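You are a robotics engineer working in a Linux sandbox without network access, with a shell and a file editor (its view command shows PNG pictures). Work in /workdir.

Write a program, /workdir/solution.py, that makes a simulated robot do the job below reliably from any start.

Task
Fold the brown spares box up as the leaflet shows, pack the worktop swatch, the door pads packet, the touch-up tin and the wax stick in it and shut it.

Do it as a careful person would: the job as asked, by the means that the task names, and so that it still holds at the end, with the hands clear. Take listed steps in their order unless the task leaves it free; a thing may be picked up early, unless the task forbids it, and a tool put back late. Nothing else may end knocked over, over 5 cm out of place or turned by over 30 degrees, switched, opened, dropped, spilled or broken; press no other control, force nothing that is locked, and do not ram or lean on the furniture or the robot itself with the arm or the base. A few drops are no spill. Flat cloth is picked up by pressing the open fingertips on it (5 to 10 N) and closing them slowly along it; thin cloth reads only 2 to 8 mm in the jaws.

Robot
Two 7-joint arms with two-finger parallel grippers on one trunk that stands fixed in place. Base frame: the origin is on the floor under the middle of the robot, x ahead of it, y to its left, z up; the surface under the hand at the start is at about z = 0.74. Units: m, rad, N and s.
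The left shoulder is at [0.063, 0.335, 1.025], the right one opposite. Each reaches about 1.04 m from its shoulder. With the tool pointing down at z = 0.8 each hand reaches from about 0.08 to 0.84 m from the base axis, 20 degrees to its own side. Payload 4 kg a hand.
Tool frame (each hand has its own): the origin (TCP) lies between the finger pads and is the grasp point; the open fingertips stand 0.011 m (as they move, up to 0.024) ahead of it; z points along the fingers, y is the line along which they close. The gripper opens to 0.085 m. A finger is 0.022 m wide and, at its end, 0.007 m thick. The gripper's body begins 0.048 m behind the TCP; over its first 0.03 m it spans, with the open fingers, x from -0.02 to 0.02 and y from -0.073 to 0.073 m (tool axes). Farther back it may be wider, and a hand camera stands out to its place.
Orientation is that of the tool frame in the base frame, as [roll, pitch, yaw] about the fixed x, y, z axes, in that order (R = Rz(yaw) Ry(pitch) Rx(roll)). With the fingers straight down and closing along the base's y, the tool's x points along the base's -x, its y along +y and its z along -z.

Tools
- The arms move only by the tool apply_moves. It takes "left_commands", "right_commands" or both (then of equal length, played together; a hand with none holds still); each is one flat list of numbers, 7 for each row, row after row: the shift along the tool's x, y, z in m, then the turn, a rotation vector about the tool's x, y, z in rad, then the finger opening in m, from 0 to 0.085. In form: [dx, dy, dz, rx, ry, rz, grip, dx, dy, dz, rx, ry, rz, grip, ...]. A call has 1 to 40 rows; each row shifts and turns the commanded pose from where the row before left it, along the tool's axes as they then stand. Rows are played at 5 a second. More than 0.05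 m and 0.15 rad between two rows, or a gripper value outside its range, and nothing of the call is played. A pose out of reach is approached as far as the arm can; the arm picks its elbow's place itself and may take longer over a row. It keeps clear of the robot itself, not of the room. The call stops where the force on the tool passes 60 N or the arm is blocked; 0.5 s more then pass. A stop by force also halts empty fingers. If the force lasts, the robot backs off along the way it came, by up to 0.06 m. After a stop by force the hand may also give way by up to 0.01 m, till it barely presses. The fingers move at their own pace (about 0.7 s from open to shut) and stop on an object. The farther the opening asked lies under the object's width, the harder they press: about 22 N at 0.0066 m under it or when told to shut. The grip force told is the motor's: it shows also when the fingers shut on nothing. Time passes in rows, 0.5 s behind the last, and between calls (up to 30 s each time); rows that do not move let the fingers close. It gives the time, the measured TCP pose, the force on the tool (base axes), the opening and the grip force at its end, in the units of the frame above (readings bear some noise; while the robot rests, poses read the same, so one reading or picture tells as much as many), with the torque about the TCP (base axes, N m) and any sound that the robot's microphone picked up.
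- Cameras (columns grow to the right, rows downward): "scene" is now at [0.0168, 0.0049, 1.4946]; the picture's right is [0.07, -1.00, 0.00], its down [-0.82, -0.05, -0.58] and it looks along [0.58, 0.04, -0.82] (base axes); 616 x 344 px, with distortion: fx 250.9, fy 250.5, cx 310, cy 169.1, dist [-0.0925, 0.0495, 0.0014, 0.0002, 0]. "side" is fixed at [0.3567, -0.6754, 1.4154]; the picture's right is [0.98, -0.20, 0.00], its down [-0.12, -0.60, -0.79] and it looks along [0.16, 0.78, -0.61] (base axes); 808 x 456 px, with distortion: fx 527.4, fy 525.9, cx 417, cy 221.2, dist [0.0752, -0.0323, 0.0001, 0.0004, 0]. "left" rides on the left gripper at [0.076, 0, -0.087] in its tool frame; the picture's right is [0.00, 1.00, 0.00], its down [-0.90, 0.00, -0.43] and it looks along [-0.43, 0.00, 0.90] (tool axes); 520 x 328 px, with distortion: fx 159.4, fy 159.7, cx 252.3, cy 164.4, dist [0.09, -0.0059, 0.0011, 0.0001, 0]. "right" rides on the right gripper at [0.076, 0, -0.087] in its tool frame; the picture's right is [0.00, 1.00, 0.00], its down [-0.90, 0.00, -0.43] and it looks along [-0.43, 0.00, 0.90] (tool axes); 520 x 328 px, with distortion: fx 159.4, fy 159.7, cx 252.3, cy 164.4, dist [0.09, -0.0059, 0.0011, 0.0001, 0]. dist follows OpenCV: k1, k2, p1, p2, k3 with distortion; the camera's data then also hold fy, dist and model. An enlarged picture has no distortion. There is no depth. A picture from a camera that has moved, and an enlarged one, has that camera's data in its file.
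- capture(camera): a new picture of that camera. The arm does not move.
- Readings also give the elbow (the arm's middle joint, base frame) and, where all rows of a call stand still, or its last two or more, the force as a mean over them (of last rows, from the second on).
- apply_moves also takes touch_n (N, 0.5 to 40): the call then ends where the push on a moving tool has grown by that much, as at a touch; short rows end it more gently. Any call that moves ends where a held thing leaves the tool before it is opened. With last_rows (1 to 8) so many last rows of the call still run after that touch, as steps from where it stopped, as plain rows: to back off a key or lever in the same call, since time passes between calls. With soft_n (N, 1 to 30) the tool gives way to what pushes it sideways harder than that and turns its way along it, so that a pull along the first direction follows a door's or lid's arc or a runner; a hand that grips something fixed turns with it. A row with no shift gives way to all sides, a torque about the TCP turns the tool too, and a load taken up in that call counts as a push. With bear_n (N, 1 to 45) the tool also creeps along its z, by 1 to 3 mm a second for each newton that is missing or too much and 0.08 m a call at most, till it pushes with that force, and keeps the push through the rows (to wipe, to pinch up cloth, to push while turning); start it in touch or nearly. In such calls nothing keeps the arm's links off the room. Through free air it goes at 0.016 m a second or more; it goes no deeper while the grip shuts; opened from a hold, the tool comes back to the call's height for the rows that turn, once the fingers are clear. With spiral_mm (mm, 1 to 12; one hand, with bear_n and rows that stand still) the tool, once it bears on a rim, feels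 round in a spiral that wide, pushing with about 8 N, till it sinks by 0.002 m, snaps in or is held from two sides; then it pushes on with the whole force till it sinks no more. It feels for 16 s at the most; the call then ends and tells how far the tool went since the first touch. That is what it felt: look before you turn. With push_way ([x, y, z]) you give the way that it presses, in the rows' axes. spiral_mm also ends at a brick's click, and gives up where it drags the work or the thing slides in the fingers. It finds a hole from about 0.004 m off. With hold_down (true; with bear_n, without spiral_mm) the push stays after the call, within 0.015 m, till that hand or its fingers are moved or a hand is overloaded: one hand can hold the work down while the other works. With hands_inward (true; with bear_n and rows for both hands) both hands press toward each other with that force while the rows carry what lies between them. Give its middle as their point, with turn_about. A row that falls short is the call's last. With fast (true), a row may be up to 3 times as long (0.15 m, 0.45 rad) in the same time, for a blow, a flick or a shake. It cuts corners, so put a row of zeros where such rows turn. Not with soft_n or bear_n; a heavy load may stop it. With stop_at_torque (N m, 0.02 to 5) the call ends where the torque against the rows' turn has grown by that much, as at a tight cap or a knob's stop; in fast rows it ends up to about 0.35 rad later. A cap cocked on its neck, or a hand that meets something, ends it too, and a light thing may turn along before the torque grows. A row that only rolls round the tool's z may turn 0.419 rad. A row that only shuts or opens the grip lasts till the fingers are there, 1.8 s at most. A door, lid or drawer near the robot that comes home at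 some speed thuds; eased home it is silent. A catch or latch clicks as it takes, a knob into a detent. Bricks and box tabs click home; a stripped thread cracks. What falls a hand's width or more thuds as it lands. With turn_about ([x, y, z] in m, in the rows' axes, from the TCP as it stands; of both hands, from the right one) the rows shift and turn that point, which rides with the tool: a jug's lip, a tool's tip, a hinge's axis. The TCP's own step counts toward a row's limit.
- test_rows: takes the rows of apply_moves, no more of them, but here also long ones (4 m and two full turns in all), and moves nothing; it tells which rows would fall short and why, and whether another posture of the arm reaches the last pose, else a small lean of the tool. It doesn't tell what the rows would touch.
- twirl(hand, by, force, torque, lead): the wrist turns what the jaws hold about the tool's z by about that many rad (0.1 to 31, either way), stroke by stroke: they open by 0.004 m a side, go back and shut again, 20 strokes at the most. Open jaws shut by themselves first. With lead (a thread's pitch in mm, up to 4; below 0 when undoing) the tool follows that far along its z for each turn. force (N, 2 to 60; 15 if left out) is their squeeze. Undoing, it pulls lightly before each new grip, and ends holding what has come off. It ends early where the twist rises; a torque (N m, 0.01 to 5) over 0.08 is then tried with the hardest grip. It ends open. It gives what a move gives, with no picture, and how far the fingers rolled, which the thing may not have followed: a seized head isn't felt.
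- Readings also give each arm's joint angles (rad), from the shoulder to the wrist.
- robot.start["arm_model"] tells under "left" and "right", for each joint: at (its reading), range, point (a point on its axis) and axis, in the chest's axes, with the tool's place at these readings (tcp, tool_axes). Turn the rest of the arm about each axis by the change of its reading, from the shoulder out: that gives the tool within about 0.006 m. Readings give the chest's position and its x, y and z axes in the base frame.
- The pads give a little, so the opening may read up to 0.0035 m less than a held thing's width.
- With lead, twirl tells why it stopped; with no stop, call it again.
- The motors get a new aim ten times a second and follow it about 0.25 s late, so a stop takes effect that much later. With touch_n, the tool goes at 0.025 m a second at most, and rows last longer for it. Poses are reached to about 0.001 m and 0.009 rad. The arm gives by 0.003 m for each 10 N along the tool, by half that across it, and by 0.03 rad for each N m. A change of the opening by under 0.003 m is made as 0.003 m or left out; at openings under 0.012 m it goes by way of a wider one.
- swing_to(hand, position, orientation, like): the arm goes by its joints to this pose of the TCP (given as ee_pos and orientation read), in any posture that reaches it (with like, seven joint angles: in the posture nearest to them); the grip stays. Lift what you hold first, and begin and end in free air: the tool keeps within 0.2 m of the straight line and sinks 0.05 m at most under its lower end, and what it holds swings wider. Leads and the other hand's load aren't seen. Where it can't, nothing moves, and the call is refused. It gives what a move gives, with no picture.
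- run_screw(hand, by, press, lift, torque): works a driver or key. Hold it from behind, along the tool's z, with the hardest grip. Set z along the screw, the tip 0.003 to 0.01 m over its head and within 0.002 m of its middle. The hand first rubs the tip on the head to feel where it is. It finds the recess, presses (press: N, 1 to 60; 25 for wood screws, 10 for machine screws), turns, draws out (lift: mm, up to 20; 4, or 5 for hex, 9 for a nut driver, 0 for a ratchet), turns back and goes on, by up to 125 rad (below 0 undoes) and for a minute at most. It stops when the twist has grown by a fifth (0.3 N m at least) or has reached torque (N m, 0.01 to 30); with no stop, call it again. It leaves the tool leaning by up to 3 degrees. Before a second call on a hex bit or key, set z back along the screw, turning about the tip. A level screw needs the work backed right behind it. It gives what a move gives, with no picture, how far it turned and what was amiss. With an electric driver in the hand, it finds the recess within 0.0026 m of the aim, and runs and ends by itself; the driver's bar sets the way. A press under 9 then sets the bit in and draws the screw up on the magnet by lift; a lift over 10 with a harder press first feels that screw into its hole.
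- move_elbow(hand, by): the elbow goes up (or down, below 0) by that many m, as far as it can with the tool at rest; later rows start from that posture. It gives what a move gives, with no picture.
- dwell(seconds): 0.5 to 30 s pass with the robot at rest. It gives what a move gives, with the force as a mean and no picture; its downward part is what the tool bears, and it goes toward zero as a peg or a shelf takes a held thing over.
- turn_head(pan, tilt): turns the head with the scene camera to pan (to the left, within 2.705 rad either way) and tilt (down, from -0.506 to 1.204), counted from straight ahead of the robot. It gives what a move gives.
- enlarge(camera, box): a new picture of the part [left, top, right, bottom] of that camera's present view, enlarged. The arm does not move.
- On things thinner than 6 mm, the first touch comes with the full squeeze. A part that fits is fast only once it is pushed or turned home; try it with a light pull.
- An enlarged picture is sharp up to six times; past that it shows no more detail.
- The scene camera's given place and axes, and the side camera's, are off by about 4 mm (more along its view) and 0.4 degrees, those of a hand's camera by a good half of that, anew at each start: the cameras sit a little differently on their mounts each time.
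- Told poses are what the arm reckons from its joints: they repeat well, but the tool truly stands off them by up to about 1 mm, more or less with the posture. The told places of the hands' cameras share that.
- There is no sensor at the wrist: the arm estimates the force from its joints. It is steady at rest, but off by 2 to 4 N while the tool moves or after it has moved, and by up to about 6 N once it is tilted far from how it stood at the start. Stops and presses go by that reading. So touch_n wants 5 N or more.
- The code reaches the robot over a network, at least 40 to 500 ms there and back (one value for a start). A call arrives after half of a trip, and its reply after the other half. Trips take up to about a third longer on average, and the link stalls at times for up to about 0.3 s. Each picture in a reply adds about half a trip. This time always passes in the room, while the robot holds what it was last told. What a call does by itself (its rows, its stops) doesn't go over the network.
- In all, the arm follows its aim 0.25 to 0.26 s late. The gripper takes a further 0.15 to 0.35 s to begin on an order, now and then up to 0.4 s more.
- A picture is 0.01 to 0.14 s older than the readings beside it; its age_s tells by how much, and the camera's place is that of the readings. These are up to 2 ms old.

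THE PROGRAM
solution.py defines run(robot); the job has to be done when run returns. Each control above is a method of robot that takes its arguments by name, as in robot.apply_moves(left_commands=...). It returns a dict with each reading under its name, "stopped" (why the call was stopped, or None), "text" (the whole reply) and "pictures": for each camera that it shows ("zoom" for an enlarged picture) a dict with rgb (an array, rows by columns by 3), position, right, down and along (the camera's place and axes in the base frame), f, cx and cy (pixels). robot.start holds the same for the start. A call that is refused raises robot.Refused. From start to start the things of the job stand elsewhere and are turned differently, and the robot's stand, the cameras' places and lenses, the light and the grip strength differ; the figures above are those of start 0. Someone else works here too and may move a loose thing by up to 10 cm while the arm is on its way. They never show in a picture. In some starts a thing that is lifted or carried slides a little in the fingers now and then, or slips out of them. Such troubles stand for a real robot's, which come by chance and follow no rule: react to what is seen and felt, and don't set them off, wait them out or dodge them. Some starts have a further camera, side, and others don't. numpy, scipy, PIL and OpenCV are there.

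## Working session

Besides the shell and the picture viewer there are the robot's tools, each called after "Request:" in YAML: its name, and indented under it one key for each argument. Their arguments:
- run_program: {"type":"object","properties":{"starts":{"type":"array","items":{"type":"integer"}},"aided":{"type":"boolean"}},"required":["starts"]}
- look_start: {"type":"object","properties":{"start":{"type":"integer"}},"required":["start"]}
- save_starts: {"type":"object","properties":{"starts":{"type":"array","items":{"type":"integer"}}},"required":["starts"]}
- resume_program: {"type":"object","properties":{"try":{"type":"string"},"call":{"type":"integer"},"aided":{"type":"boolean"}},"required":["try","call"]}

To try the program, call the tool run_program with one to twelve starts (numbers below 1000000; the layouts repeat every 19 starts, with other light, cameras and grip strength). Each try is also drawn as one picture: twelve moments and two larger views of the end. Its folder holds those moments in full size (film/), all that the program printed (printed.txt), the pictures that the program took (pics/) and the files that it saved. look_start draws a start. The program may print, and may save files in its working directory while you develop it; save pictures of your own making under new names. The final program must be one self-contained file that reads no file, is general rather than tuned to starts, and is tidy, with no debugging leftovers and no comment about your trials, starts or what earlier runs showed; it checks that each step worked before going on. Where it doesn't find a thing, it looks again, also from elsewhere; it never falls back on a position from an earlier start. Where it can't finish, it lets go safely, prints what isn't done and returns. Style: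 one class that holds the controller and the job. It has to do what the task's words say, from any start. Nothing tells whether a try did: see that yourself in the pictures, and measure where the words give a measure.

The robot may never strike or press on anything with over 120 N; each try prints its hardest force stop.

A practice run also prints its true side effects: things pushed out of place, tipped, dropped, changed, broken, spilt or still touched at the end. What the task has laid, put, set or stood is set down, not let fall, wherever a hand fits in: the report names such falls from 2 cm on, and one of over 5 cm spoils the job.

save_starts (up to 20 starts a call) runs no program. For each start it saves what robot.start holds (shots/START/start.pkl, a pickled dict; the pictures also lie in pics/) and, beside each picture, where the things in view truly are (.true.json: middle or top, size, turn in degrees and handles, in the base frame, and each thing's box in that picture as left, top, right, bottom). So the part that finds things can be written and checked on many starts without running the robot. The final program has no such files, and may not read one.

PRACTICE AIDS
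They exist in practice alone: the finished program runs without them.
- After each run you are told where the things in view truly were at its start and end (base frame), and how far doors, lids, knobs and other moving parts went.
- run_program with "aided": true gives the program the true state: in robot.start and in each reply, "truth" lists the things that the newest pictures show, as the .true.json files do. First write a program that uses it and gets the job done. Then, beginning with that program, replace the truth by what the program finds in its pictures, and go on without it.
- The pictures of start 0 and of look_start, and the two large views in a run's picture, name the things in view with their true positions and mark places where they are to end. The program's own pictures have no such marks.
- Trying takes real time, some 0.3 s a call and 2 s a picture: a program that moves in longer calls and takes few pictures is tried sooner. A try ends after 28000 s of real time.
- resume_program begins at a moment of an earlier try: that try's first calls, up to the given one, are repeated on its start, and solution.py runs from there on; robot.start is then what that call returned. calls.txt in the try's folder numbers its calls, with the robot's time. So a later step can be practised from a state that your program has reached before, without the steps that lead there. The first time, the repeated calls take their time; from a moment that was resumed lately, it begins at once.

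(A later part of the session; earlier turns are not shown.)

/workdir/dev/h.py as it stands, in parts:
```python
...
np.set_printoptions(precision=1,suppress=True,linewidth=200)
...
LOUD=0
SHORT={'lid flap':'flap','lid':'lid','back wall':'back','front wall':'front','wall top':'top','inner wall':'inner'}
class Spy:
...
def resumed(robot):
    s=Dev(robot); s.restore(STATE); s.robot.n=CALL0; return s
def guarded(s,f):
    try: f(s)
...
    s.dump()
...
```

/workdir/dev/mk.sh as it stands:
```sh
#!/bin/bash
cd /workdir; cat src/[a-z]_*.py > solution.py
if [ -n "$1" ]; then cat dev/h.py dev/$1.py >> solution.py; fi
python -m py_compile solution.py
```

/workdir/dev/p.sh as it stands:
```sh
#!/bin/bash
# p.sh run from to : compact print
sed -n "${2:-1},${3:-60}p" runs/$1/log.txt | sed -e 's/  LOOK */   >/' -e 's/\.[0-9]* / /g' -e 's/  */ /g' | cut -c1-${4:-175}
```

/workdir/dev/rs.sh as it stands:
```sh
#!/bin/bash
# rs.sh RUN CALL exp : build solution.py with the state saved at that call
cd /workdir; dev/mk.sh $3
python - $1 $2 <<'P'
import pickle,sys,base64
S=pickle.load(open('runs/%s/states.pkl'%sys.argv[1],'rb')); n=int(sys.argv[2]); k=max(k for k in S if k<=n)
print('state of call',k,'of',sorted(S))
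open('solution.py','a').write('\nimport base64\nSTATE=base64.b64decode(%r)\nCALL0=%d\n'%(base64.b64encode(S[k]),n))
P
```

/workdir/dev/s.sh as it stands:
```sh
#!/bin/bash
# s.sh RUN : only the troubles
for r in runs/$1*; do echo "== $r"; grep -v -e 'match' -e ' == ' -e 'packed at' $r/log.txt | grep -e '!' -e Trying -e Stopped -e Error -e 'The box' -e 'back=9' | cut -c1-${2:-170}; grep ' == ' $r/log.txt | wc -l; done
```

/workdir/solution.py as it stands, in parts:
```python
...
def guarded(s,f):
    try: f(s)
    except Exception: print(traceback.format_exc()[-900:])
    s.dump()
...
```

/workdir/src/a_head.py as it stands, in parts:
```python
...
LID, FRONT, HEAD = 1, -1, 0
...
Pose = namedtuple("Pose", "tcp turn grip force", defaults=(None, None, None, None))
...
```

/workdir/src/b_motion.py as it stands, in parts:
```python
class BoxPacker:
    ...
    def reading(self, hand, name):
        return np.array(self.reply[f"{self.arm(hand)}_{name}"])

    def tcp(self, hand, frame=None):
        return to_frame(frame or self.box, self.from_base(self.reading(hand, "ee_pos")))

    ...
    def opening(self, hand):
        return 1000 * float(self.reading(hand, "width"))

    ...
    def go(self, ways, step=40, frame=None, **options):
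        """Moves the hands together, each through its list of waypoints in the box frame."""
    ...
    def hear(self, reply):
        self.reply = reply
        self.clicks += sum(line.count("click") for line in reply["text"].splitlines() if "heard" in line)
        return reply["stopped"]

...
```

Request:
run_program:
  starts: [1901,1902,1903,1904]
  aided: true

```text
start 1901: the program ran to its end; ended at 836 s after 446 calls; force stops 0; side effects: none; picture: runs/064_start1901/film.png
truly, at the start (base frame, m): brown spares box middle [0.625, -0.02, 0.741], turned 4.0 degrees; worktop swatch middle [0.561, 0.385, 0.75], turned 130.0 degrees; brown spares box inside top [0.624, -0.019, 0.743], turned 4.0 degrees; door pads packet middle [0.749, -0.378, 0.75], turned -85.0 degrees; touch-up tin middle [0.831, 0.297, 0.753], turned 17.0 degrees; wax stick middle [0.75, 0.415, 0.749], turned 86.0 degrees; brown spares box left front ear middle [0.515, -0.142, 0.741], turned to -0.0 degrees (shut 90.0, open 0.0); brown spares box left side middle [0.506, -0.029, 0.741], turned to 0.0 degrees (shut 90.0, open 0.0); brown spares box front wall middle [0.633, -0.134, 0.741], turned to -0.0 degrees (shut 90.0, open 0.0); brown spares box wall top middle [0.636, -0.165, 0.741], turned to -0.0 degrees (shut 90.0, open 0.0); brown spares box inner wall middle [0.638, -0.195, 0.741], turned to -0.0 degrees (shut 90.0, open 0.0); brown spares box left back ear middle [0.497, 0.083, 0.741], turned to 0.0 degrees (shut 90.0, open 0.0); brown spares box left lid wing middle [0.499, 0.198, 0.741], turned to 0.0 degrees (shut 90.0, open 0.0); brown spares box right front ear middle [0.752, -0.123, 0.741], turned to -0.0 degrees (shut 90.0, open 0.0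); brown spares box back wall middle [0.616, 0.094, 0.741], turned to -0.0 degrees (shut 90.0, open 0.0); brown spares box right side middle [0.743, -0.011, 0.741], turned to 0.0 degrees (shut 90.0, open 0.0)
truly, at the end (base frame, m): brown spares box middle [0.519, -0.062, 0.741], turned 1.0 degrees; worktop swatch middle [0.489, -0.092, 0.753], turned -90.0 degrees; brown spares box inside top [0.519, -0.06, 0.743], turned 1.0 degrees; door pads packet middle [0.543, -0.029, 0.753], turned -90.0 degrees; touch-up tin middle [0.482, -0.024, 0.756], turned -25.0 degrees; wax stick middle [0.556, -0.091, 0.752], turned 0.0 degrees; brown spares box wall top middle [0.52, -0.145, 0.797], turned to 87.7 degrees (shut 90.0, open 0.0); brown spares box front wall middle [0.521, -0.149, 0.769], turned to 89.5 degrees (shut 90.0, open 0.0); brown spares box left front ear middle [0.458, -0.147, 0.769], turned to 89.6 degrees (shut 90.0, open 0.0); brown spares box inner wall middle [0.52, -0.142, 0.77], turned to 91.6 degrees (shut 90.0, open 0.0); brown spares box lid flap middle [0.52, -0.138, 0.767], turned to 87.8 degrees (shut 90.0, open 0.0); brown spares box right front ear middle [0.583, -0.144, 0.769], turned to 89.6 degrees (shut 90.0, open 0.0); brown spares box lid middle [0.519, -0.057, 0.793], turned to 92.3 degrees (shut 90.0, open 0.0); brown spares box left lid wing middle [0.434, -0.061, 0.772], turned to 95.8 degrees (shut 90.0, open 0.0); brown spares box left side middle [0.427, -0.064, 0.769], turned to 89.5 degrees (shut 90.0, open 0.0); brown spares box right lid wing middle [0.603, -0.058, 0.772], turned to 97.2 degrees (shut 90.0, open 0.0)
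truly, parts that move: brown spares box left front ear turns from 90 (shut) to 0 (open) degrees: -0 at the start, -41.8 to 158.6 on the way, 89.6 at the end; brown spares box left side turns from 90 (shut) to 0 (open) degrees: 0 at the start, -0.1 to 150.3 on the way, 89.5 at the end; brown spares box front wall turns from 90 (shut) to 0 (open) degrees: -0 at the start, -0 to 91.2 on the way, 89.5 at the end; brown spares box wall top turns from 90 (shut) to 0 (open) degrees: -0 at the start, -0 to 89.6 on the way, 87.7 at the end; brown spares box inner wall turns from 90 (shut) to 0 (open) degrees: -0 at the start, -0 to 122 on the way, 91.6 at the end; brown spares box left back ear turns from 90 (shut) to 0 (open) degrees: 0 at the start, -41.7 to 162.3 on the way, 89.6 at the end; brown spares box left lid wing turns from 90 (shut) to 0 (open) degrees: 0 at the start, 0 to 167.2 on the way, 95.8 at the end; brown spares box right front ear turns from 90 (shut) to 0 (open) degrees: -0 at the start, -40.1 to 158.8 on the way, 89.6 at the end
 in
#163 t288 box [515.6 -57.    0.8] err [ 0.6 -1.  -0.2] nfe=77/81 ns=88/84
#163 t288 == lock the front wall
   !188 heard: click, click
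#197 t367 box [517.9 -62.3   2. ] err [-3.1 -0.3 -1. ] front=90/90 top=89/88 inner=98/91
#197 t367 == fold the far wing
#221 t426 box [519.6 -61.2   2.1] err [-2.4 -1.2 -0.9] fw=100/97
#221 t426 == fold the near wing
#231 t439 box [517.9 -60.8   1.6] err [-2.1 -0.8 -0.4] 
#254 t492 box [516.5 -61.2   0.3] err [-2.5 -0.2 -0.7] nw=96/96
#254 t492 == fold the flap
#276 t540 box [516.9 -61.8   0.4] err [-2.1 -0.8 -0.6] flap=51/51
#276 t540 == raise the back wall
#292 t580 box [515.6 -61.6   0.4] err [-3.4 -0.6 -0.6] back=25 lid=2/-0
#292 t580 == pack the door pads packet
#297 t585 items door [ 748.8 -378.2   95. ][-0.2 -0.2] touc [832.8 297.   17. ][1.8 0. ] work [559.8 399.2 131. ][-0.2 -0.8] wax  [750.2 414.2  86. ][ 0.2 -0.8]
      match door  right foot 0 0.86 [ 750.4 -377.4   96. ]
      match door  right foot 42 0.73 [544.1 -24.2  90. ]
      match door  right foot 3.0 0.86 [543.4 -27.   90. ]
#314 t621   packed at [28.1 34.4] 90
#320 t627 box [515.6 -61.4   0.5] err [-3.4 -0.4 -0.5] 
#320 t627 == pack the touch-up tin
#325 t632 items touc [832.8 297.   17. ][1.8 0. ] work [559.8 399.2 131. ][-0.2 -0.8] wax  [750.2 414.2  86. ][ 0.2 -0.8]
      match touch left foot 0 0.93 [831.2 296.2  17. ]
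      match touch left foot 0 0.87 [671.4 413.4  17. ]
      match touch left foot 42 0.82 [481.3 -23.6 154. ]
      match touch left foot 3.0 0.81 [482.6 -24.6 154. ]
#357 t684   packed at [-32.7  37.1] 154
#363 t690 box [515.7 -61.5   0.5] err [-3.3 -0.5 -0.5] 
#363 t690 == pack the worktop swatch
#368 t696 items work [559.8 399.2 131. ][-0.2 -0.8] wax  [750.2 414.2  86. ][ 0.2 -0.8]
      match workt left foot 0 0.93 [559.  399.2 129. ]
      match workt left foot 42 0.79 [488.7 -89.2  92. ]
      match workt left foot 3.0 0.92 [489.5 -90.7  90. ]
#387 t726   packed at [-26.5 -29. ] 90
#393 t733 box [515.3 -61.5   0.4] err [-3.7 -0.5 -0.6] 
#393 t733 == pack the wax stick
#398 t739 items wax  [750.2 414.2  86. ][ 0.2 -0.8]
      match wax s left foot 0 0.86 [751.  413.4  86. ]
      match wax s left foot 42 0.69 [555.7 -91.8   0. ]
      match wax s left foot 3.0 0.87 [555.9 -90.7   2. ]
#417 t771   packed at [ 40.4 -29.5] 2
#423 t777 box [515.6 -61.5   0.5] err [-3.4 -0.5 -0.5] 
#423 t777 == shut the lid
#446 t836 box [517.1 -62.8   1.3] err [-1.9 -0.8  0.3] back=89/90 lid=88/92 flap=69/88
The box is folded, packed and shut.

start 1902: the program ran to its end; ended at 825 s after 435 calls; force stops 0; side effects: spare pads broken; picture: runs/064_start1902/film.png
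truly, at the start (base frame, m): brown spares box middle [0.609, 0.079, 0.741], turned 173.0 degrees; worktop swatch middle [0.838, 0.214, 0.75], turned 19.0 degrees; brown spares box inside top [0.608, 0.078, 0.743], turned 173.0 degrees; door pads packet middle [0.484, -0.445, 0.75], turned -99.0 degrees; touch-up tin middle [0.481, 0.299, 0.753], turned 99.0 degrees; wax stick middle [0.6, 0.403, 0.749], turned -154.0 degrees; brown spares box right back ear middle [0.478, -0.019, 0.741], turned to 0.0 degrees (shut 90.0, open 0.0); brown spares box right lid wing middle [0.475, -0.133, 0.741], turned to 0.0 degrees (shut 90.0, open 0.0); brown spares box right front ear middle [0.503, 0.205, 0.741], turned to -0.0 degrees (shut 90.0, open 0.0); brown spares box back wall middle [0.596, -0.034, 0.741], turned to -0.0 degrees (shut 90.0, open 0.0); brown spares box lid middle [0.583, -0.142, 0.741], turned to 0.0 degrees (shut 90.0, open 0.0); brown spares box right side middle [0.49, 0.093, 0.741], turned to 0.0 degrees (shut 90.0, open 0.0); brown spares box wall top middle [0.625, 0.224, 0.741], turned to -0.0 degrees (shut 90.0, open 0.0); brown spares box inner wall middle [0.629, 0.254, 0.741], turned to -0.0 degrees (shut 90.0, open 0.0); brown spares box front wall middle [0.622, 0.193, 0.741], turned to -0.0 degrees (shut 90.0, open 0.0); brown spares box lid flap middle [0.571, -0.246, 0.741], turned to 0.0 degrees (shut 90.0, open 0.0)
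truly, at the end (base frame, m): brown spares box middle [0.519, 0.068, 0.741], turned 178.0 degrees; worktop swatch middle [0.487, 0.097, 0.753], turned 89.0 degrees; brown spares box inside top [0.519, 0.066, 0.743], turned 178.0 degrees; door pads packet middle [0.543, 0.032, 0.753], turned -91.0 degrees; touch-up tin middle [0.482, 0.031, 0.756], turned 114.0 degrees; wax stick middle [0.555, 0.096, 0.752], turned 179.0 degrees; brown spares box wall top middle [0.522, 0.152, 0.797], turned to 83.8 degrees (shut 90.0, open 0.0); brown spares box right front ear middle [0.46, 0.154, 0.769], turned to 89.6 degrees (shut 90.0, open 0.0); brown spares box front wall middle [0.522, 0.155, 0.769], turned to 89.5 degrees (shut 90.0, open 0.0); brown spares box inner wall middle [0.522, 0.148, 0.77], turned to 95.4 degrees (shut 90.0, open 0.0); brown spares box lid flap middle [0.522, 0.144, 0.767], turned to 87.9 degrees (shut 90.0, open 0.0); brown spares box left front ear middle [0.584, 0.149, 0.769], turned to 89.6 degrees (shut 90.0, open 0.0); brown spares box lid middle [0.519, 0.063, 0.793], turned to 92.3 degrees (shut 90.0, open 0.0); brown spares box right lid wing middle [0.434, 0.069, 0.772], turned to 95.0 degrees (shut 90.0, open 0.0); brown spares box right side middle [0.427, 0.071, 0.769], turned to 89.5 degrees (shut 90.0, open 0.0); brown spares box left lid wing middle [0.603, 0.063, 0.772], turned to 98.6 degrees (shut 90.0, open 0.0)
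truly, parts that move: brown spares box right back ear turns from 90 (shut) to 0 (open) degrees: 0 at the start, -44.8 to 163.8 on the way, 89.6 at the end; brown spares box right lid wing turns from 90 (shut) to 0 (open) degrees: 0 at the start, 0 to 165.9 on the way, 95 at the end; brown spares box right front ear turns from 90 (shut) to 0 (open) degrees: -0 at the start, -44.8 to 157.7 on the way, 89.6 at the end; brown spares box back wall turns from 90 (shut) to 0 (open) degrees: -0 at the start, -0.1 to 90.5 on the way, 90 at the end; brown spares box lid turns from 90 (shut) to 0 (open) degrees: 0 at the start, 0 to 92.3 on the way, 92.3 at the end; brown spares box right side turns from 90 (shut) to 0 (open) degrees: 0 at the start, 0 to 151.1 on the way, 89.5 at the end; brown spares box wall top turns from 90 (shut) to 0 (open) degrees: -0 at the start, -0 to 89.6 on the way, 83.8 at the end; brown spares box inner wall turns from 90 (shut) to 0 (open) degrees: -0 at the start, -0 to 121.3 on the way, 95.4 at the end
ear front ear in
#164 t302 box [511.3 -64.8   0.3] err [-0.7  0.2  0.3] nfe=84/80 ns=83/84
#164 t302 == lock the front wall
   !189 heard: click, click
#198 t381 box [513.  -68.4   1.6] err [-4.   0.6 -0.4] front=90/90 top=98/88 inner=89/91
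#198 t381 == fold the far wing
#222 t441 box [514.4 -67.5   1.7] err [-4.6  0.5 -1.3] fw=101/99
#222 t441 == fold the near wing
#246 t493 box [514.8 -66.9   1. ] err [-4.2  0.1 -1. ] nw=97/95
#246 t493 == fold the flap
#268 t540 box [515.3 -66.6   0.9] err [-3.7  0.4 -1.1] flap=51/52
#268 t540 == raise the back wall
#284 t578 box [515.1 -66.8   1.2] err [-3.9 -0.8 -0.8] back=26 lid=5/4
#284 t578 == pack the door pads packet
#289 t584 items door [484. 445.  98.][0. 0.] touc [ 478.  -378.8   81. ][-1.   1.2] work [ 838.  -213.8  161. ][0.  0.2] wax  [ 598.8 -402.2  154. ][-1.2  0.8]
      match door  right foot 0 0.89 [484.8 444.2  99. ]
   !297 heard: crack
      match door  right foot 42 0.65 [542.4 -31.2  92. ]
      match door  right foot 3.0 0.86 [542.9 -31.4  92. ]
#308 t624   packed at [28.5 34.8] 92
#314 t630 box [515.  -66.1   1.3] err [-4.   0.9 -0.7] 
#314 t630 == pack the touch-up tin
#319 t636 items touc [ 478.  -378.8   81. ][-1.   1.2] work [ 838.  -213.8  161. ][0.  0.2] wax  [ 598.8 -402.2  154. ][-1.2  0.8]
      match touch left foot 0 0.93 [ 478.  -378.8   81. ]
      match touch left foot 42 0.81 [481.  -28.1  66. ]
      match touch left foot 3.0 0.80 [481.2 -29.3  66. ]
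#336 t663   packed at [-32.9  37.6] 66
#342 t668 box [515.  -66.2   1.3] err [-4.   0.8 -0.7] 
#342 t668 == pack the worktop swatch
#347 t674 items work [ 838.  -213.8  161. ][0.  0.2] wax  [ 598.8 -402.2  154. ][-1.2  0.8]
      match workt left foot 0 0.93 [ 837.2 -213.   161. ]
      match workt left foot 0 0.93 [ 705.8 -429.2  161. ]
      match workt left foot 42 0.73 [487.6 -93.6  92. ]
      match workt left foot 3.0 0.89 [487.2 -94.   92. ]
#377 t724   packed at [-28.4 -27.2] 92
#383 t730 box [515.  -66.1   1.4] err [-4.   0.9 -0.6] 
#383 t730 == pack the wax stick
#388 t734 items wax  [ 598.8 -402.2  154. ][-1.2  0.8]
      match wax s left foot 0 0.88 [ 598.8 -401.4  154. ]
      match wax s left foot 42 0.69 [556.6 -93.4   2. ]
      match wax s left foot 3.0 0.87 [554.  -93.1   2. ]
#406 t760   packed at [ 38.3 -27.9] 2
#412 t765 box [514.9 -66.2   1.3] err [-4.1  0.8 -0.7] 
#412 t765 == shut the lid
#435 t824 box [513.9 -67.9   1.9] err [-5.1  0.1 -0.1] back=90/90 lid=86/92 flap=72/88
The box is folded, packed and shut.

start 1903: the program ran to its end; ended at 879 s after 456 calls; force stops 0; side effects: none; picture: runs/064_start1903/film.png
truly, at the start (base frame, m): brown spares box middle [0.588, -0.026, 0.741], turned -169.0 degrees; worktop swatch middle [0.564, 0.399, 0.75], turned 139.0 degrees; brown spares box inside top [0.589, -0.028, 0.743], turned -169.0 degrees; door pads packet middle [0.539, -0.495, 0.75], turned 13.0 degrees; touch-up tin middle [0.512, 0.236, 0.753], turned -34.0 degrees; wax stick middle [0.729, 0.245, 0.749], turned -143.0 degrees; brown spares box right back ear middle [0.494, -0.16, 0.741], turned to 0.0 degrees (shut 90.0, open 0.0); brown spares box right lid wing middle [0.527, -0.27, 0.741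], turned to 0.0 degrees (shut 90.0, open 0.0); brown spares box back wall middle [0.611, -0.138, 0.741], turned to -0.0 degrees (shut 90.0, open 0.0); brown spares box lid middle [0.633, -0.245, 0.741], turned to 0.0 degrees (shut 90.0, open 0.0); brown spares box right side middle [0.472, -0.05, 0.741], turned to 0.0 degrees (shut 90.0, open 0.0); brown spares box lid flap middle [0.653, -0.347, 0.741], turned to 0.0 degrees (shut 90.0, open 0.0); brown spares box left lid wing middle [0.74, -0.227, 0.741], turned to 0.0 degrees (shut 90.0, open 0.0); brown spares box left back ear middle [0.727, -0.113, 0.741], turned to 0.0 degrees (shut 90.0, open 0.0); brown spares box right front ear middle [0.449, 0.061, 0.741], turned to -0.0 degrees (shut 90.0, open 0.0); brown spares box inner wall middle [0.554, 0.146, 0.741], turned to -0.0 degrees (shut 90.0, open 0.0)
truly, at the end (base frame, m): brown spares box middle [0.522, 0.061, 0.741], turned 180.0 degrees; worktop swatch middle [0.49, 0.093, 0.753], turned -89.0 degrees; brown spares box inside top [0.522, 0.06, 0.743], turned 180.0 degrees; door pads packet middle [0.546, 0.026, 0.753], turned -90.0 degrees; touch-up tin middle [0.485, 0.025, 0.756], turned -34.0 degrees; wax stick middle [0.557, 0.093, 0.752], turned -180.0 degrees; brown spares box wall top middle [0.523, 0.145, 0.797], turned to 85.1 degrees (shut 90.0, open 0.0); brown spares box front wall middle [0.523, 0.148, 0.769], turned to 89.5 degrees (shut 90.0, open 0.0); brown spares box right front ear middle [0.461, 0.145, 0.769], turned to 89.6 degrees (shut 90.0, open 0.0); brown spares box inner wall middle [0.523, 0.141, 0.77], turned to 94.1 degrees (shut 90.0, open 0.0); brown spares box lid flap middle [0.523, 0.138, 0.767], turned to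 87.8 degrees (shut 90.0, open 0.0); brown spares box left front ear middle [0.585, 0.144, 0.769], turned to 89.6 degrees (shut 90.0, open 0.0); brown spares box lid middle [0.522, 0.056, 0.793], turned to 92.4 degrees (shut 90.0, open 0.0); brown spares box right lid wing middle [0.438, 0.06, 0.772], turned to 96.1 degrees (shut 90.0, open 0.0); brown spares box right side middle [0.431, 0.062, 0.769], turned to 89.8 degrees (shut 90.0, open 0.0); brown spares box left lid wing middle [0.606, 0.058, 0.772], turned to 98.0 degrees (shut 90.0, open 0.0)
truly, parts that move: brown spares box right back ear turns from 90 (shut) to 0 (open) degrees: 0 at the start, -38.8 to 165 on the way, 89.6 at the end; brown spares box right lid wing turns from 90 (shut) to 0 (open) degrees: 0 at the start, 0 to 167.5 on the way, 96.1 at the end; brown spares box back wall turns from 90 (shut) to 0 (open) degrees: -0 at the start, -0.1 to 90.5 on the way, 89.9 at the end; brown spares box lid turns from 90 (shut) to 0 (open) degrees: 0 at the start, 0 to 92.4 on the way, 92.4 at the end; brown spares box right side turns from 90 (shut) to 0 (open) degrees: 0 at the start, 0 to 149.6 on the way, 89.8 at the end; brown spares box lid flap turns from 90 (shut) to 0 (open) degrees: 0 at the start, 0 to 101.5 on the way, 87.8 at the end; brown spares box left lid wing turns from 90 (shut) to 0 (open) degrees: 0 at the start, 0 to 171.1 on the way, 98 at the end; brown spares box left back ear turns from 90 (shut) to 0 (open) degrees: 0 at the start, -42.8 to 158.5 on the way, 89.6 at the end
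6] err [-1.4 -0.9 -0.6] nbe=86/84 ns=83/84
#187 t333 == fold the near front ear in
#199 t357 box [516.9 -57.   -0.2] err [-1.1 -1.  -0.2] nfe=79/79 ns=86/84
#199 t357 == lock the front wall
   !223 heard: click, click
#232 t439 box [517.4 -61.1   0.4] err [-4.6 -1.1 -0.6] front=90/90 top=97/89 inner=90/91
#232 t439 == fold the far wing
#256 t499 box [518.3 -61.4   0.7] err [-4.7 -1.4 -1.3] fw=98/98
#256 t499 == fold the near wing
#280 t554 box [519.8 -61.3  -0. ] err [-3.2 -1.3 -1. ] nw=97/96
#280 t554 == fold the flap
#303 t605 box [519.8 -61.   -0. ] err [-3.2 -1.  -1. ] flap=50/50
#303 t605 == raise the back wall
#319 t646 box [518.9 -61.    0.2] err [-4.1 -1.  -0.8] back=27 lid=3/2
#319 t646 == pack the door pads packet
#324 t652 items door [538.8 493.6 347. ][-0.2 -1.4] touc [ 463.8 -441.    34. ][-2.2 -1. ] work [ 562.  -398.4   41. ][-2.   0.6] wax  [ 708.4 -382.6  143. ][-1.6 -1.6]
      match door  right foot 0 0.86 [536.6 494.4 347. ]
      match door  right foot 42 0.73 [545.2 -25.9  90. ]
      match door  right foot 3.0 0.84 [545.9 -26.4  90. ]
#343 t689   packed at [27.1 34.5] 90
#349 t696 box [518.7 -60.9   0.1] err [-4.3 -0.9 -0.9] 
#349 t696 == pack the touch-up tin
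#354 t702 items touc [ 463.8 -441.    34. ][-2.2 -1. ] work [ 562.  -398.4   41. ][-2.   0.6] wax  [ 708.4 -382.6  145. ][-1.6 -1.6]
      match touch left foot 0 0.88 [ 465.2 -441.    36. ]
      match touch left foot 42 0.80 [484.7 -23.7  34. ]
      match touch left foot 3.0 0.74 [484.9 -24.9  34. ]
#371 t730   packed at [-33.8  36. ] 34
#377 t735 box [518.5 -61.    0.1] err [-4.5 -1.  -0.9] 
#377 t735 == pack the worktop swatch
#382 t741 items work [ 562.  -398.4   41. ][-2.   0.6] wax  [ 708.4 -382.6  143. ][-1.6 -1.6]
      match workt left foot 0 0.93 [ 562.8 -398.4   41. ]
      match workt left foot 42 0.72 [489.8 -90.   90. ]
      match workt left foot 3.0 0.87 [489.3 -91.   88. ]
#399 t772   packed at [-29.2 -30. ] 88
#405 t778 box [518.  -60.9   0.1] err [-4.  -0.9 -0.9] 
#405 t778 == pack the wax stick
#410 t784 items wax  [ 708.4 -382.6  143. ][-1.6 -1.6]
      match wax s left foot 0 0.85 [ 708.4 -381.   144. ]
      match wax s left foot 42 0.69 [558.2 -90.7   2. ]
      match wax s left foot 3.0 0.87 [555.6 -91.7  -2. ]
#427 t811   packed at [ 37.6 -30.9] -2
#433 t816 box [517.6 -61.   -0. ] err [-4.4 -1.  -1. ] 
#433 t816 == shut the lid
#456 t878 box [516.8 -62.4   0.2] err [-5.2 -1.4  0.2] back=90/90 lid=86/92 flap=72/88
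The box is folded, packed and shut.

start 1904: the program ran to its end; ended at 889 s after 499 calls; force stops 1, the hardest at 60 N; side effects: spare pads broken; picture: runs/064_start1904/film.png
truly, at the start (base frame, m): brown spares box middle [0.535, 0.009, 0.741], turned 173.0 degrees; worktop swatch middle [0.784, 0.285, 0.75], turned 169.0 degrees; brown spares box inside top [0.535, 0.007, 0.743], turned 173.0 degrees; door pads packet middle [0.516, -0.421, 0.75], turned -178.0 degrees; touch-up tin middle [0.551, 0.283, 0.753], turned 151.0 degrees; wax stick middle [0.453, 0.249, 0.749], turned 70.0 degrees; brown spares box back wall middle [0.52, -0.105, 0.741], turned to -0.0 degrees (shut 90.0, open 0.0); brown spares box lid middle [0.506, -0.213, 0.741], turned to 0.0 degrees (shut 90.0, open 0.0); brown spares box left back ear middle [0.639, -0.118, 0.741], turned to 0.0 degrees (shut 90.0, open 0.0); brown spares box right back ear middle [0.403, -0.088, 0.741], turned to 0.0 degrees (shut 90.0, open 0.0); brown spares box left lid wing middle [0.614, -0.23, 0.741], turned to 0.0 degrees (shut 90.0, open 0.0); brown spares box right lid wing middle [0.398, -0.203, 0.741], turned to 0.0 degrees (shut 90.0, open 0.0); brown spares box left side middle [0.653, -0.007, 0.741], turned to 0.0 degrees (shut 90.0, open 0.0); brown spares box right side middle [0.417, 0.024, 0.741], turned to 0.0 degrees (shut 90.0, open 0.0); brown spares box lid flap middle [0.493, -0.316, 0.741], turned to 0.0 degrees (shut 90.0, open 0.0); brown spares box inner wall middle [0.558, 0.183, 0.741], turned to -0.0 degrees (shut 90.0, open 0.0)
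truly, at the end (base frame, m): brown spares box middle [0.468, 0.058, 0.741], turned 179.0 degrees; brown spares box inside top [0.468, 0.056, 0.743], turned 179.0 degrees; door pads packet middle [0.492, 0.023, 0.753], turned 89.0 degrees; touch-up tin middle [0.431, 0.021, 0.756], turned 175.0 degrees; wax stick middle [0.504, 0.088, 0.752], turned -1.0 degrees; brown spares box wall top middle [0.47, 0.141, 0.797], turned to 86.6 degrees (shut 90.0, open 0.0); brown spares box right front ear middle [0.408, 0.142, 0.769], turned to 89.6 degrees (shut 90.0, open 0.0); brown spares box front wall middle [0.47, 0.145, 0.769], turned to 89.5 degrees (shut 90.0, open 0.0); brown spares box inner wall middle [0.47, 0.137, 0.77], turned to 92.7 degrees (shut 90.0, open 0.0); brown spares box lid flap middle [0.47, 0.134, 0.767], turned to 87.8 degrees (shut 90.0, open 0.0); brown spares box left front ear middle [0.532, 0.14, 0.769], turned to 89.6 degrees (shut 90.0, open 0.0); brown spares box lid middle [0.468, 0.053, 0.793], turned to 92.3 degrees (shut 90.0, open 0.0); brown spares box right lid wing middle [0.384, 0.057, 0.772], turned to 95.7 degrees (shut 90.0, open 0.0); brown spares box right side middle [0.377, 0.06, 0.769], turned to 89.5 degrees (shut 90.0, open 0.0); brown spares box left lid wing middle [0.552, 0.054, 0.772], turned to 98.1 degrees (shut 90.0, open 0.0); brown spares box back wall middle [0.467, -0.029, 0.769], turned to 90.0 degrees (shut 90.0, open 0.0)
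truly, parts that move: brown spares box back wall turns from 90 (shut) to 0 (open) degrees: -0 at the start, -0.1 to 90.5 on the way, 90 at the end; brown spares box lid turns from 90 (shut) to 0 (open) degrees: 0 at the start, 0 to 92.3 on the way, 92.3 at the end; brown spares box left back ear turns from 90 (shut) to 0 (open) degrees: 0 at the start, -45.2 to 159.6 on the way, 89.6 at the end; brown spares box right back ear turns from 90 (shut) to 0 (open) degrees: 0 at the start, -42.5 to 161.2 on the way, 89.6 at the end; brown spares box left lid wing turns from 90 (shut) to 0 (open) degrees: 0 at the start, 0 to 171.5 on the way, 98.1 at the end; brown spares box right lid wing turns from 90 (shut) to 0 (open) degrees: 0 at the start, 0 to 167.5 on the way, 95.7 at the end; brown spares box left side turns from 90 (shut) to 0 (open) degrees: 0 at the start, 0 to 151.3 on the way, 89 at the end; brown spares box right side turns from 90 (shut) to 0 (open) degrees: 0 at the start, 0 to 150.5 on the way, 89.5 at the end
   0.6] err [-3.6 -1.2 -0.4] back=28 lid=0/0
#325 t623 == pack the door pads packet
#330 t629 items door [516.2 419.  178. ][ 0.2 -2. ] touc [ 550.  -380.2   28. ][ 1.  -1.2] work [ 784.  -285.8   11. ][ 0.  -0.8] wax  [ 451.  -380.4  111. ][ 0.  -1.4]
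      match door  right foot 0 0.86 [515.4 420.4 178. ]
   !337 heard: crack
      match door  right foot 42 0.61 [493.1 -23.8 270. ]
      match door  right foot 3.0 0.81 [492.4 -25.2 272. ]
#349 t664   packed at [27.3 32.7] 272
#355 t670 box [465.7 -58.3   0.6] err [-3.3 -1.3 -0.4] 
#355 t670 == pack the touch-up tin
#360 t675 items touc [ 550.  -380.2   28. ][ 1.  -1.2] work [ 784.  -285.8   11. ][ 0.  -0.8] wax  [ 451.  -380.4  111. ][ 0.  -1.4]
      match touch left foot 0 0.87 [ 549.2 -381.    30. ]
Trying to pack the touch-up tin: the move was stopped: stopped in row 5 (left hand): the held thing left the tool; the commanded pose is now the measured one.
#378 t702 box [465.5 -58.4   0.5] err [-3.5 -1.4 -0.5] 
#383 t707 items touc [ 541.8 -302.2   28. ][ 0.8 -1.2] work [ 784.  -285.8   11. ][ 0.  -0.8] wax  [ 451.  -380.4  111. ][ 0.  -1.4]
      match touch left foot 0 0.86 [ 541. -303.   28.]
      match touch left foot 42 0.78 [431.1 -20.7   4. ]
      match touch left foot 3.0 0.74 [433.3 -21.6   6. ]
#400 t734   packed at [-31.9  37.1] 6
#406 t740 box [466.3 -58.2   0.8] err [-2.7 -1.2 -0.2] 
#406 t740 == pack the worktop swatch
#411 t745 items work [ 784.  -285.8   11. ][ 0.  -0.8] wax  [ 451.  -380.4  111. ][ 0.  -1.4]
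      match workt left foot 0 0.92 [ 783.2 -286.6   11. ]
      match workt left foot 0 0.91 [ 710.  -355.8   11. ]
      match workt left foot 42 0.74 [438.7 -87.6  90. ]
   !437 stopped in row 4 (left hand): the force on the tool changed by as much as was asked; the commanded pose now lies on the row's line, as far along as the tool got
      match workt left foot 3.0 0.87 [439.3 -89.   90. ]
#442 t793   packed at [-27.4 -30.4] 90
#448 t798 box [465.6 -58.3   0.6] err [-3.4 -1.3 -0.4] 
#448 t798 == pack the wax stick
#453 t803 items wax  [ 451.  -380.4  111. ][ 0.  -1.4]
      match wax s left foot 0 0.88 [ 451.  -379.6  111. ]
      match wax s left foot 42 0.66 [506.  -86.9   0. ]
      match wax s left foot 3.0 0.87 [504.6 -88.3   2. ]
#470 t827   packed at [ 38.7 -30.4] 2
#476 t832 box [465.7 -58.4   0.6] err [-3.3 -1.4 -0.4] 
#476 t832 == shut the lid
#499 t888 box [464.2 -59.1   1.1] err [-3.8 -1.1  0.1] back=91/90 lid=86/92 flap=72/88
The box is folded, packed and shut.
```

```bash
cd /workdir
python - <<'E'
p='dev/h.py'; s=open(p).read()
s=s.replace("SHORT={","_print=print\ndef print(*a):\n    with open('log.txt','a') as f: _print(*a,file=f)\n    if LOUD or str(a[0]).startswith(('Stopped','The box','Trying','Traceback')): _print(*a)\nLOUD=0\nSHORT={",1)
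s=s.replace("    except Exception: print(traceback.format_exc()[-900:])","    except Exception: print('Traceback',traceback.format_exc()[-900:])")
open(p,'w').write(s)
E
sed -i 's/printed.txt/log.txt/g' dev/s.sh dev/p.sh
grep -n -B3 -A6 -e 'force on the tool passed' -e '60 N' -e blocked -e 'Trying to fold' runs/064_start1904/printed.txt | cut -c1-220 | head -40; for r in runs/064*; do echo $r; grep -e '!' -e Trying $r/printed.txt | cut -c1-200; grep -c ' box ' $r/printed.txt;  done; sed -n 292,299p runs/064_start1902/calls.txt
```

```text
23-   !207 heard: click, click
24-#216 t397 box [464.9 -58.6   1.1] err [-3.1 -1.6 -0.9] front=90/90 top=98/89 inner=90/90
25-#216 t397 == fold the far wing
26:   !220 stopped in row 2 (left hand): the force on the tool passed its limit at 60 N (the readings are from after the stop); the commanded pose is now the measured one
27:Trying to fold the far wing: the move was stopped: stopped in row 2 (left hand): the force on the tool passed its limit at 60 N (the readings are from after the stop); the commanded pose is now the measured one.
28-#229 t415 box [466.4 -57.8   1. ] err [-3.6 -1.8 -1. ] fw=1/0
29-#234 t420 items door [516.2 419.  178. ][ 0.2 -2. ] touc [ 550.  -380.2   28. ][ 1.  -1.2] work [ 784.  -285.8   11. ][ 0.  -0.8] wax  [ 451.  -380.4  111. ][ 0.  -1.4]
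30-#240 t430 box [466.4 -57.6   1. ] err [-3.6 -1.6 -1. ] 
31-#263 t486 box [467.6 -57.9   1.7] err [-2.4 -1.9 -0.3] fw=101/98
32-#263 t486 == fold the near wing
33-#286 t536 box [466.6 -58.4   0.5] err [-2.4 -1.4 -0.5] nw=96/96
runs/064_start1901
   !188 heard: click, click
21
runs/064_start1902
   !189 heard: click, click
   !297 heard: crack
20
runs/064_start1903
   !223 heard: click, click
21
runs/064_start1904
   !207 heard: click, click
   !220 stopped in row 2 (left hand): the force on the tool passed its limit at 60 N (the readings are from after the stop); the commanded pose is now the measured one
Trying to fold the far wing: the move was stopped: stopped in row 2 (left hand): the force on the tool passed its limit at 60 N (the readings are from after the stop); the commanded pose is now the me
   !337 heard: crack
Trying to pack the touch-up tin: the move was stopped: stopped in row 5 (left hand): the held thing left the tool; the commanded pose is now the measured one.
   !437 stopped in row 4 (left hand): the force on the tool changed by as much as was asked; the commanded pose now lies on the row's line, as far along as the tool got
23
292 596.2 s apply_moves
293 596.4 s enlarge
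294 598.6 s apply_moves
295 600.6 s apply_moves
296 602.2 s apply_moves
297 603.8 s apply_moves
298 607.2 s apply_moves
299 610.4 s apply_moves
```

```bash
cd /workdir && cat > dev/x10.py <<'E'
LOUD=1
def job(s):
    h=FRONT if s.tcp(FRONT)[2]<s.tcp(LID)[2] else LID
    for g in (55,46,55,45,55,44,55,43,55,42,55,41,55,40,55,39,55,38,55,37,55,36,55,35):
        s.go({h:[Pose(grip=g)]})
        if g<55: print(g,'w %.1f'%s.opening(h),'F',s.reading(h,'grip_force'),end_text(s))
def end_text(s): return [l for l in s.reply['text'].split('\n') if 'heard' in l]
def run(robot): guarded(resumed(robot),job)
E
dev/rs.sh 064_start1902 296 x10
```

```text
state of call 284 of [42, 51, 69, 93, 116, 128, 140, 152, 164, 198, 222, 246, 268, 284, 314, 342, 383, 412, 435]
```

Request:
resume_program:
  try: "runs/064_start1902"
  call: 296
  aided: true

```text
start 1902: the program ran to its end; ended at 634 s after 24 calls; force stops 0; side effects: spare pads broken; spare pads is still touched; picture: runs/065_start1902/film.png
truly, at the start (base frame, m): brown spares box middle [0.609, 0.079, 0.741], turned 173.0 degrees; worktop swatch middle [0.838, 0.214, 0.75], turned 19.0 degrees; brown spares box inside top [0.608, 0.078, 0.743], turned 173.0 degrees; door pads packet middle [0.484, -0.445, 0.75], turned -99.0 degrees; touch-up tin middle [0.481, 0.299, 0.753], turned 99.0 degrees; wax stick middle [0.6, 0.403, 0.749], turned -154.0 degrees; brown spares box right back ear middle [0.478, -0.019, 0.741], turned to 0.0 degrees (shut 90.0, open 0.0); brown spares box right lid wing middle [0.475, -0.133, 0.741], turned to 0.0 degrees (shut 90.0, open 0.0); brown spares box right front ear middle [0.503, 0.205, 0.741], turned to -0.0 degrees (shut 90.0, open 0.0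); brown spares box back wall middle [0.596, -0.034, 0.741], turned to -0.0 degrees (shut 90.0, open 0.0); brown spares box lid middle [0.583, -0.142, 0.741], turned to 0.0 degrees (shut 90.0, open 0.0); brown spares box right side middle [0.49, 0.093, 0.741], turned to 0.0 degrees (shut 90.0, open 0.0); brown spares box wall top middle [0.625, 0.224, 0.741], turned to -0.0 degrees (shut 90.0, open 0.0); brown spares box inner wall middle [0.629, 0.254, 0.741], turned to -0.0 degrees (shut 90.0, open 0.0); brown spares box front wall middle [0.622, 0.193, 0.741], turned to -0.0 degrees (shut 90.0, open 0.0); brown spares box lid flap middle [0.571, -0.246, 0.741], turned to 0.0 degrees (shut 90.0, open 0.0)
truly, at the end (base frame, m): brown spares box middle [0.519, 0.066, 0.741], turned 178.0 degrees; worktop swatch middle [0.838, 0.214, 0.75], turned 19.0 degrees; brown spares box inside top [0.519, 0.065, 0.743], turned 178.0 degrees; door pads packet middle [0.485, -0.445, 0.75], turned -99.0 degrees; touch-up tin middle [0.479, 0.38, 0.753], turned 99.0 degrees; wax stick middle [0.6, 0.403, 0.749], turned -154.0 degrees; brown spares box lid flap middle [0.508, -0.212, 0.872], turned to 51.9 degrees (shut 90.0, open 0.0); brown spares box lid middle [0.511, -0.139, 0.808], turned to 4.1 degrees (shut 90.0, open 0.0); brown spares box right lid wing middle [0.426, -0.128, 0.828], turned to 95.1 degrees (shut 90.0, open 0.0); brown spares box left lid wing middle [0.595, -0.135, 0.828], turned to 98.7 degrees (shut 90.0, open 0.0); brown spares box back wall middle [0.515, -0.045, 0.754], turned to 26.6 degrees (shut 90.0, open 0.0); brown spares box right front ear middle [0.46, 0.152, 0.769], turned to 89.6 degrees (shut 90.0, open 0.0); brown spares box wall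 top middle [0.522, 0.15, 0.797], turned to 83.8 degrees (shut 90.0, open 0.0); brown spares box front wall middle [0.522, 0.153, 0.769], turned to 89.5 degrees (shut 90.0, open 0.0); brown spares box inner wall middle [0.522, 0.146, 0.77], turned to 95.4 degrees (shut 90.0, open 0.0); brown spares box right back ear middle [0.453, -0.017, 0.769], turned to 84.2 degrees (shut 90.0, open 0.0)
truly, parts that move: brown spares box right back ear turns from 90 (shut) to 0 (open) degrees: 0 at the start, -44.8 to 163.8 on the way, 84.2 at the end; brown spares box right lid wing turns from 90 (shut) to 0 (open) degrees: 0 at the start, 0 to 165.9 on the way, 95.1 at the end; brown spares box right front ear turns from 90 (shut) to 0 (open) degrees: -0 at the start, -44.8 to 157.7 on the way, 89.6 at the end; brown spares box back wall turns from 90 (shut) to 0 (open) degrees: -0 at the start, -0.1 to 66.9 on the way, 26.6 at the end; brown spares box lid turns from 90 (shut) to 0 (open) degrees: 0 at the start, 0 to 10.7 on the way, 4.1 at the end; brown spares box right side turns from 90 (shut) to 0 (open) degrees: 0 at the start, 0 to 151.1 on the way, 89.8 at the end; brown spares box wall top turns from 90 (shut) to 0 (open) degrees: -0 at the start, -0 to 89.6 on the way, 83.8 at the end; brown spares box inner wall turns from 90 (shut) to 0 (open) degrees: -0 at the start, -0 to 121.3 on the way, 95.4 at the end
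   !297 heard: crack
46 w 46.4 F 0.0 []
45 w 45.1 F 0.0 []
44 w 44.3 F 0.0 []
43 w 43.2 F 0.0 []
42 w 42.4 F 0.0 []
41 w 41.3 F 0.1 []
40 w 40.8 F 1.7 []
39 w 40.8 F 5.5 []
38 w 40.5 F 8.8 []
37 w 40.5 F 12.6 []
36 w 40.5 F 16.8 []
35 w 40.0 F 19.8 []
```

```bash
cd /workdir && cat > dev/x10.py <<'E'
LOUD=1
def job(s):
    h=FRONT if s.tcp(FRONT)[2]<s.tcp(LID)[2] else LID
    for g in (46,45,44,43,42,41,40,39,38,37,36,35):
        s.go({h:[Pose(grip=55)]}); s.go({h:[Pose(grip=g)]}); a=s.opening(h),s.reading(h,'grip_force'),end_text(s)
        s.hear(s.robot.dwell(seconds=2))
        print(g,'w %.1f F %s %s'%a,'w %.1f'%s.opening(h),'F',s.reading(h,'grip_force'),end_text(s))
def end_text(s): return [l for l in s.reply['text'].split('\n') if 'heard' in l]
def run(robot): guarded(resumed(robot),job)
E
dev/rs.sh 064_start1902 295 x10
```

```text
state of call 284 of [42, 51, 69, 93, 116, 128, 140, 152, 164, 198, 222, 246, 268, 284, 314, 342, 383, 412, 435]
```

Request:
resume_program:
  try: "runs/064_start1902"
  call: 295
  aided: true

```text
start 1902: the program ran to its end; ended at 668 s after 36 calls; force stops 0; side effects: spare pads is still touched; picture: runs/066_start1902/film.png
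truly, at the start (base frame, m): brown spares box middle [0.609, 0.079, 0.741], turned 173.0 degrees; worktop swatch middle [0.838, 0.214, 0.75], turned 19.0 degrees; brown spares box inside top [0.608, 0.078, 0.743], turned 173.0 degrees; door pads packet middle [0.484, -0.445, 0.75], turned -99.0 degrees; touch-up tin middle [0.481, 0.299, 0.753], turned 99.0 degrees; wax stick middle [0.6, 0.403, 0.749], turned -154.0 degrees; brown spares box right back ear middle [0.478, -0.019, 0.741], turned to 0.0 degrees (shut 90.0, open 0.0); brown spares box right lid wing middle [0.475, -0.133, 0.741], turned to 0.0 degrees (shut 90.0, open 0.0); brown spares box right front ear middle [0.503, 0.205, 0.741], turned to -0.0 degrees (shut 90.0, open 0.0); brown spares box back wall middle [0.596, -0.034, 0.741], turned to -0.0 degrees (shut 90.0, open 0.0); brown spares box lid middle [0.583, -0.142, 0.741], turned to 0.0 degrees (shut 90.0, open 0.0); brown spares box right side middle [0.49, 0.093, 0.741], turned to 0.0 degrees (shut 90.0, open 0.0); brown spares box wall top middle [0.625, 0.224, 0.741], turned to -0.0 degrees (shut 90.0, open 0.0); brown spares box inner wall middle [0.629, 0.254, 0.741], turned to -0.0 degrees (shut 90.0, open 0.0); brown spares box front wall middle [0.622, 0.193, 0.741], turned to -0.0 degrees (shut 90.0, open 0.0); brown spares box lid flap middle [0.571, -0.246, 0.741], turned to 0.0 degrees (shut 90.0, open 0.0)
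truly, at the end (base frame, m): brown spares box middle [0.519, 0.066, 0.741], turned 178.0 degrees; worktop swatch middle [0.838, 0.214, 0.75], turned 19.0 degrees; brown spares box inside top [0.519, 0.065, 0.743], turned 178.0 degrees; door pads packet middle [0.484, -0.444, 0.75], turned -99.0 degrees; touch-up tin middle [0.479, 0.38, 0.753], turned 99.0 degrees; wax stick middle [0.6, 0.403, 0.749], turned -154.0 degrees; brown spares box lid flap middle [0.508, -0.212, 0.872], turned to 51.9 degrees (shut 90.0, open 0.0); brown spares box lid middle [0.511, -0.139, 0.808], turned to 4.1 degrees (shut 90.0, open 0.0); brown spares box right lid wing middle [0.426, -0.128, 0.828], turned to 95.1 degrees (shut 90.0, open 0.0); brown spares box left lid wing middle [0.595, -0.135, 0.828], turned to 98.7 degrees (shut 90.0, open 0.0); brown spares box back wall middle [0.515, -0.045, 0.754], turned to 26.6 degrees (shut 90.0, open 0.0); brown spares box right front ear middle [0.46, 0.152, 0.769], turned to 89.6 degrees (shut 90.0, open 0.0); brown spares box wall top middle [0.522, 0.15, 0.797], turned to 83.8 degrees (shut 90.0, open 0.0); brown spares box front wall middle [0.522, 0.153, 0.769], turned to 89.5 degrees (shut 90.0, open 0.0); brown spares box inner wall middle [0.522, 0.146, 0.77], turned to 95.4 degrees (shut 90.0, open 0.0); brown spares box right back ear middle [0.453, -0.017, 0.769], turned to 84.2 degrees (shut 90.0, open 0.0)
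truly, parts that move: brown spares box right back ear turns from 90 (shut) to 0 (open) degrees: 0 at the start, -44.8 to 163.8 on the way, 84.2 at the end; brown spares box right lid wing turns from 90 (shut) to 0 (open) degrees: 0 at the start, 0 to 165.9 on the way, 95.1 at the end; brown spares box right front ear turns from 90 (shut) to 0 (open) degrees: -0 at the start, -44.8 to 157.7 on the way, 89.6 at the end; brown spares box back wall turns from 90 (shut) to 0 (open) degrees: -0 at the start, -0.1 to 66.9 on the way, 26.6 at the end; brown spares box lid turns from 90 (shut) to 0 (open) degrees: 0 at the start, 0 to 10.7 on the way, 4.1 at the end; brown spares box right side turns from 90 (shut) to 0 (open) degrees: 0 at the start, 0 to 151.1 on the way, 89.8 at the end; brown spares box wall top turns from 90 (shut) to 0 (open) degrees: -0 at the start, -0 to 89.6 on the way, 83.8 at the end; brown spares box inner wall turns from 90 (shut) to 0 (open) degrees: -0 at the start, -0 to 121.3 on the way, 95.4 at the end
46 w 45.9 F 0.0 [] w 45.9 F 0.1 []
45 w 44.8 F 0.1 [] w 44.8 F 0.0 []
44 w 44.8 F 2.2 [] w 44.8 F 2.0 []
43 w 44.3 F 5.7 [] w 44.3 F 5.6 []
42 w 44.3 F 9.2 [] w 44.3 F 9.1 []
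41 w 44.0 F 12.9 [] w 44.0 F 13.1 []
40 w 44.0 F 14.8 [] w 44.0 F 15.9 []
39 w 44.0 F 19.5 [] w 44.0 F 19.6 []
38 w 43.2 F 18.6 [] w 43.2 F 18.6 []
37 w 42.1 F 19.0 [] w 42.1 F 18.7 []
36 w 41.6 F 20.0 [] w 41.6 F 20.5 []
35 w 40.8 F 25.5 [] w 41.3 F 21.3 []
```

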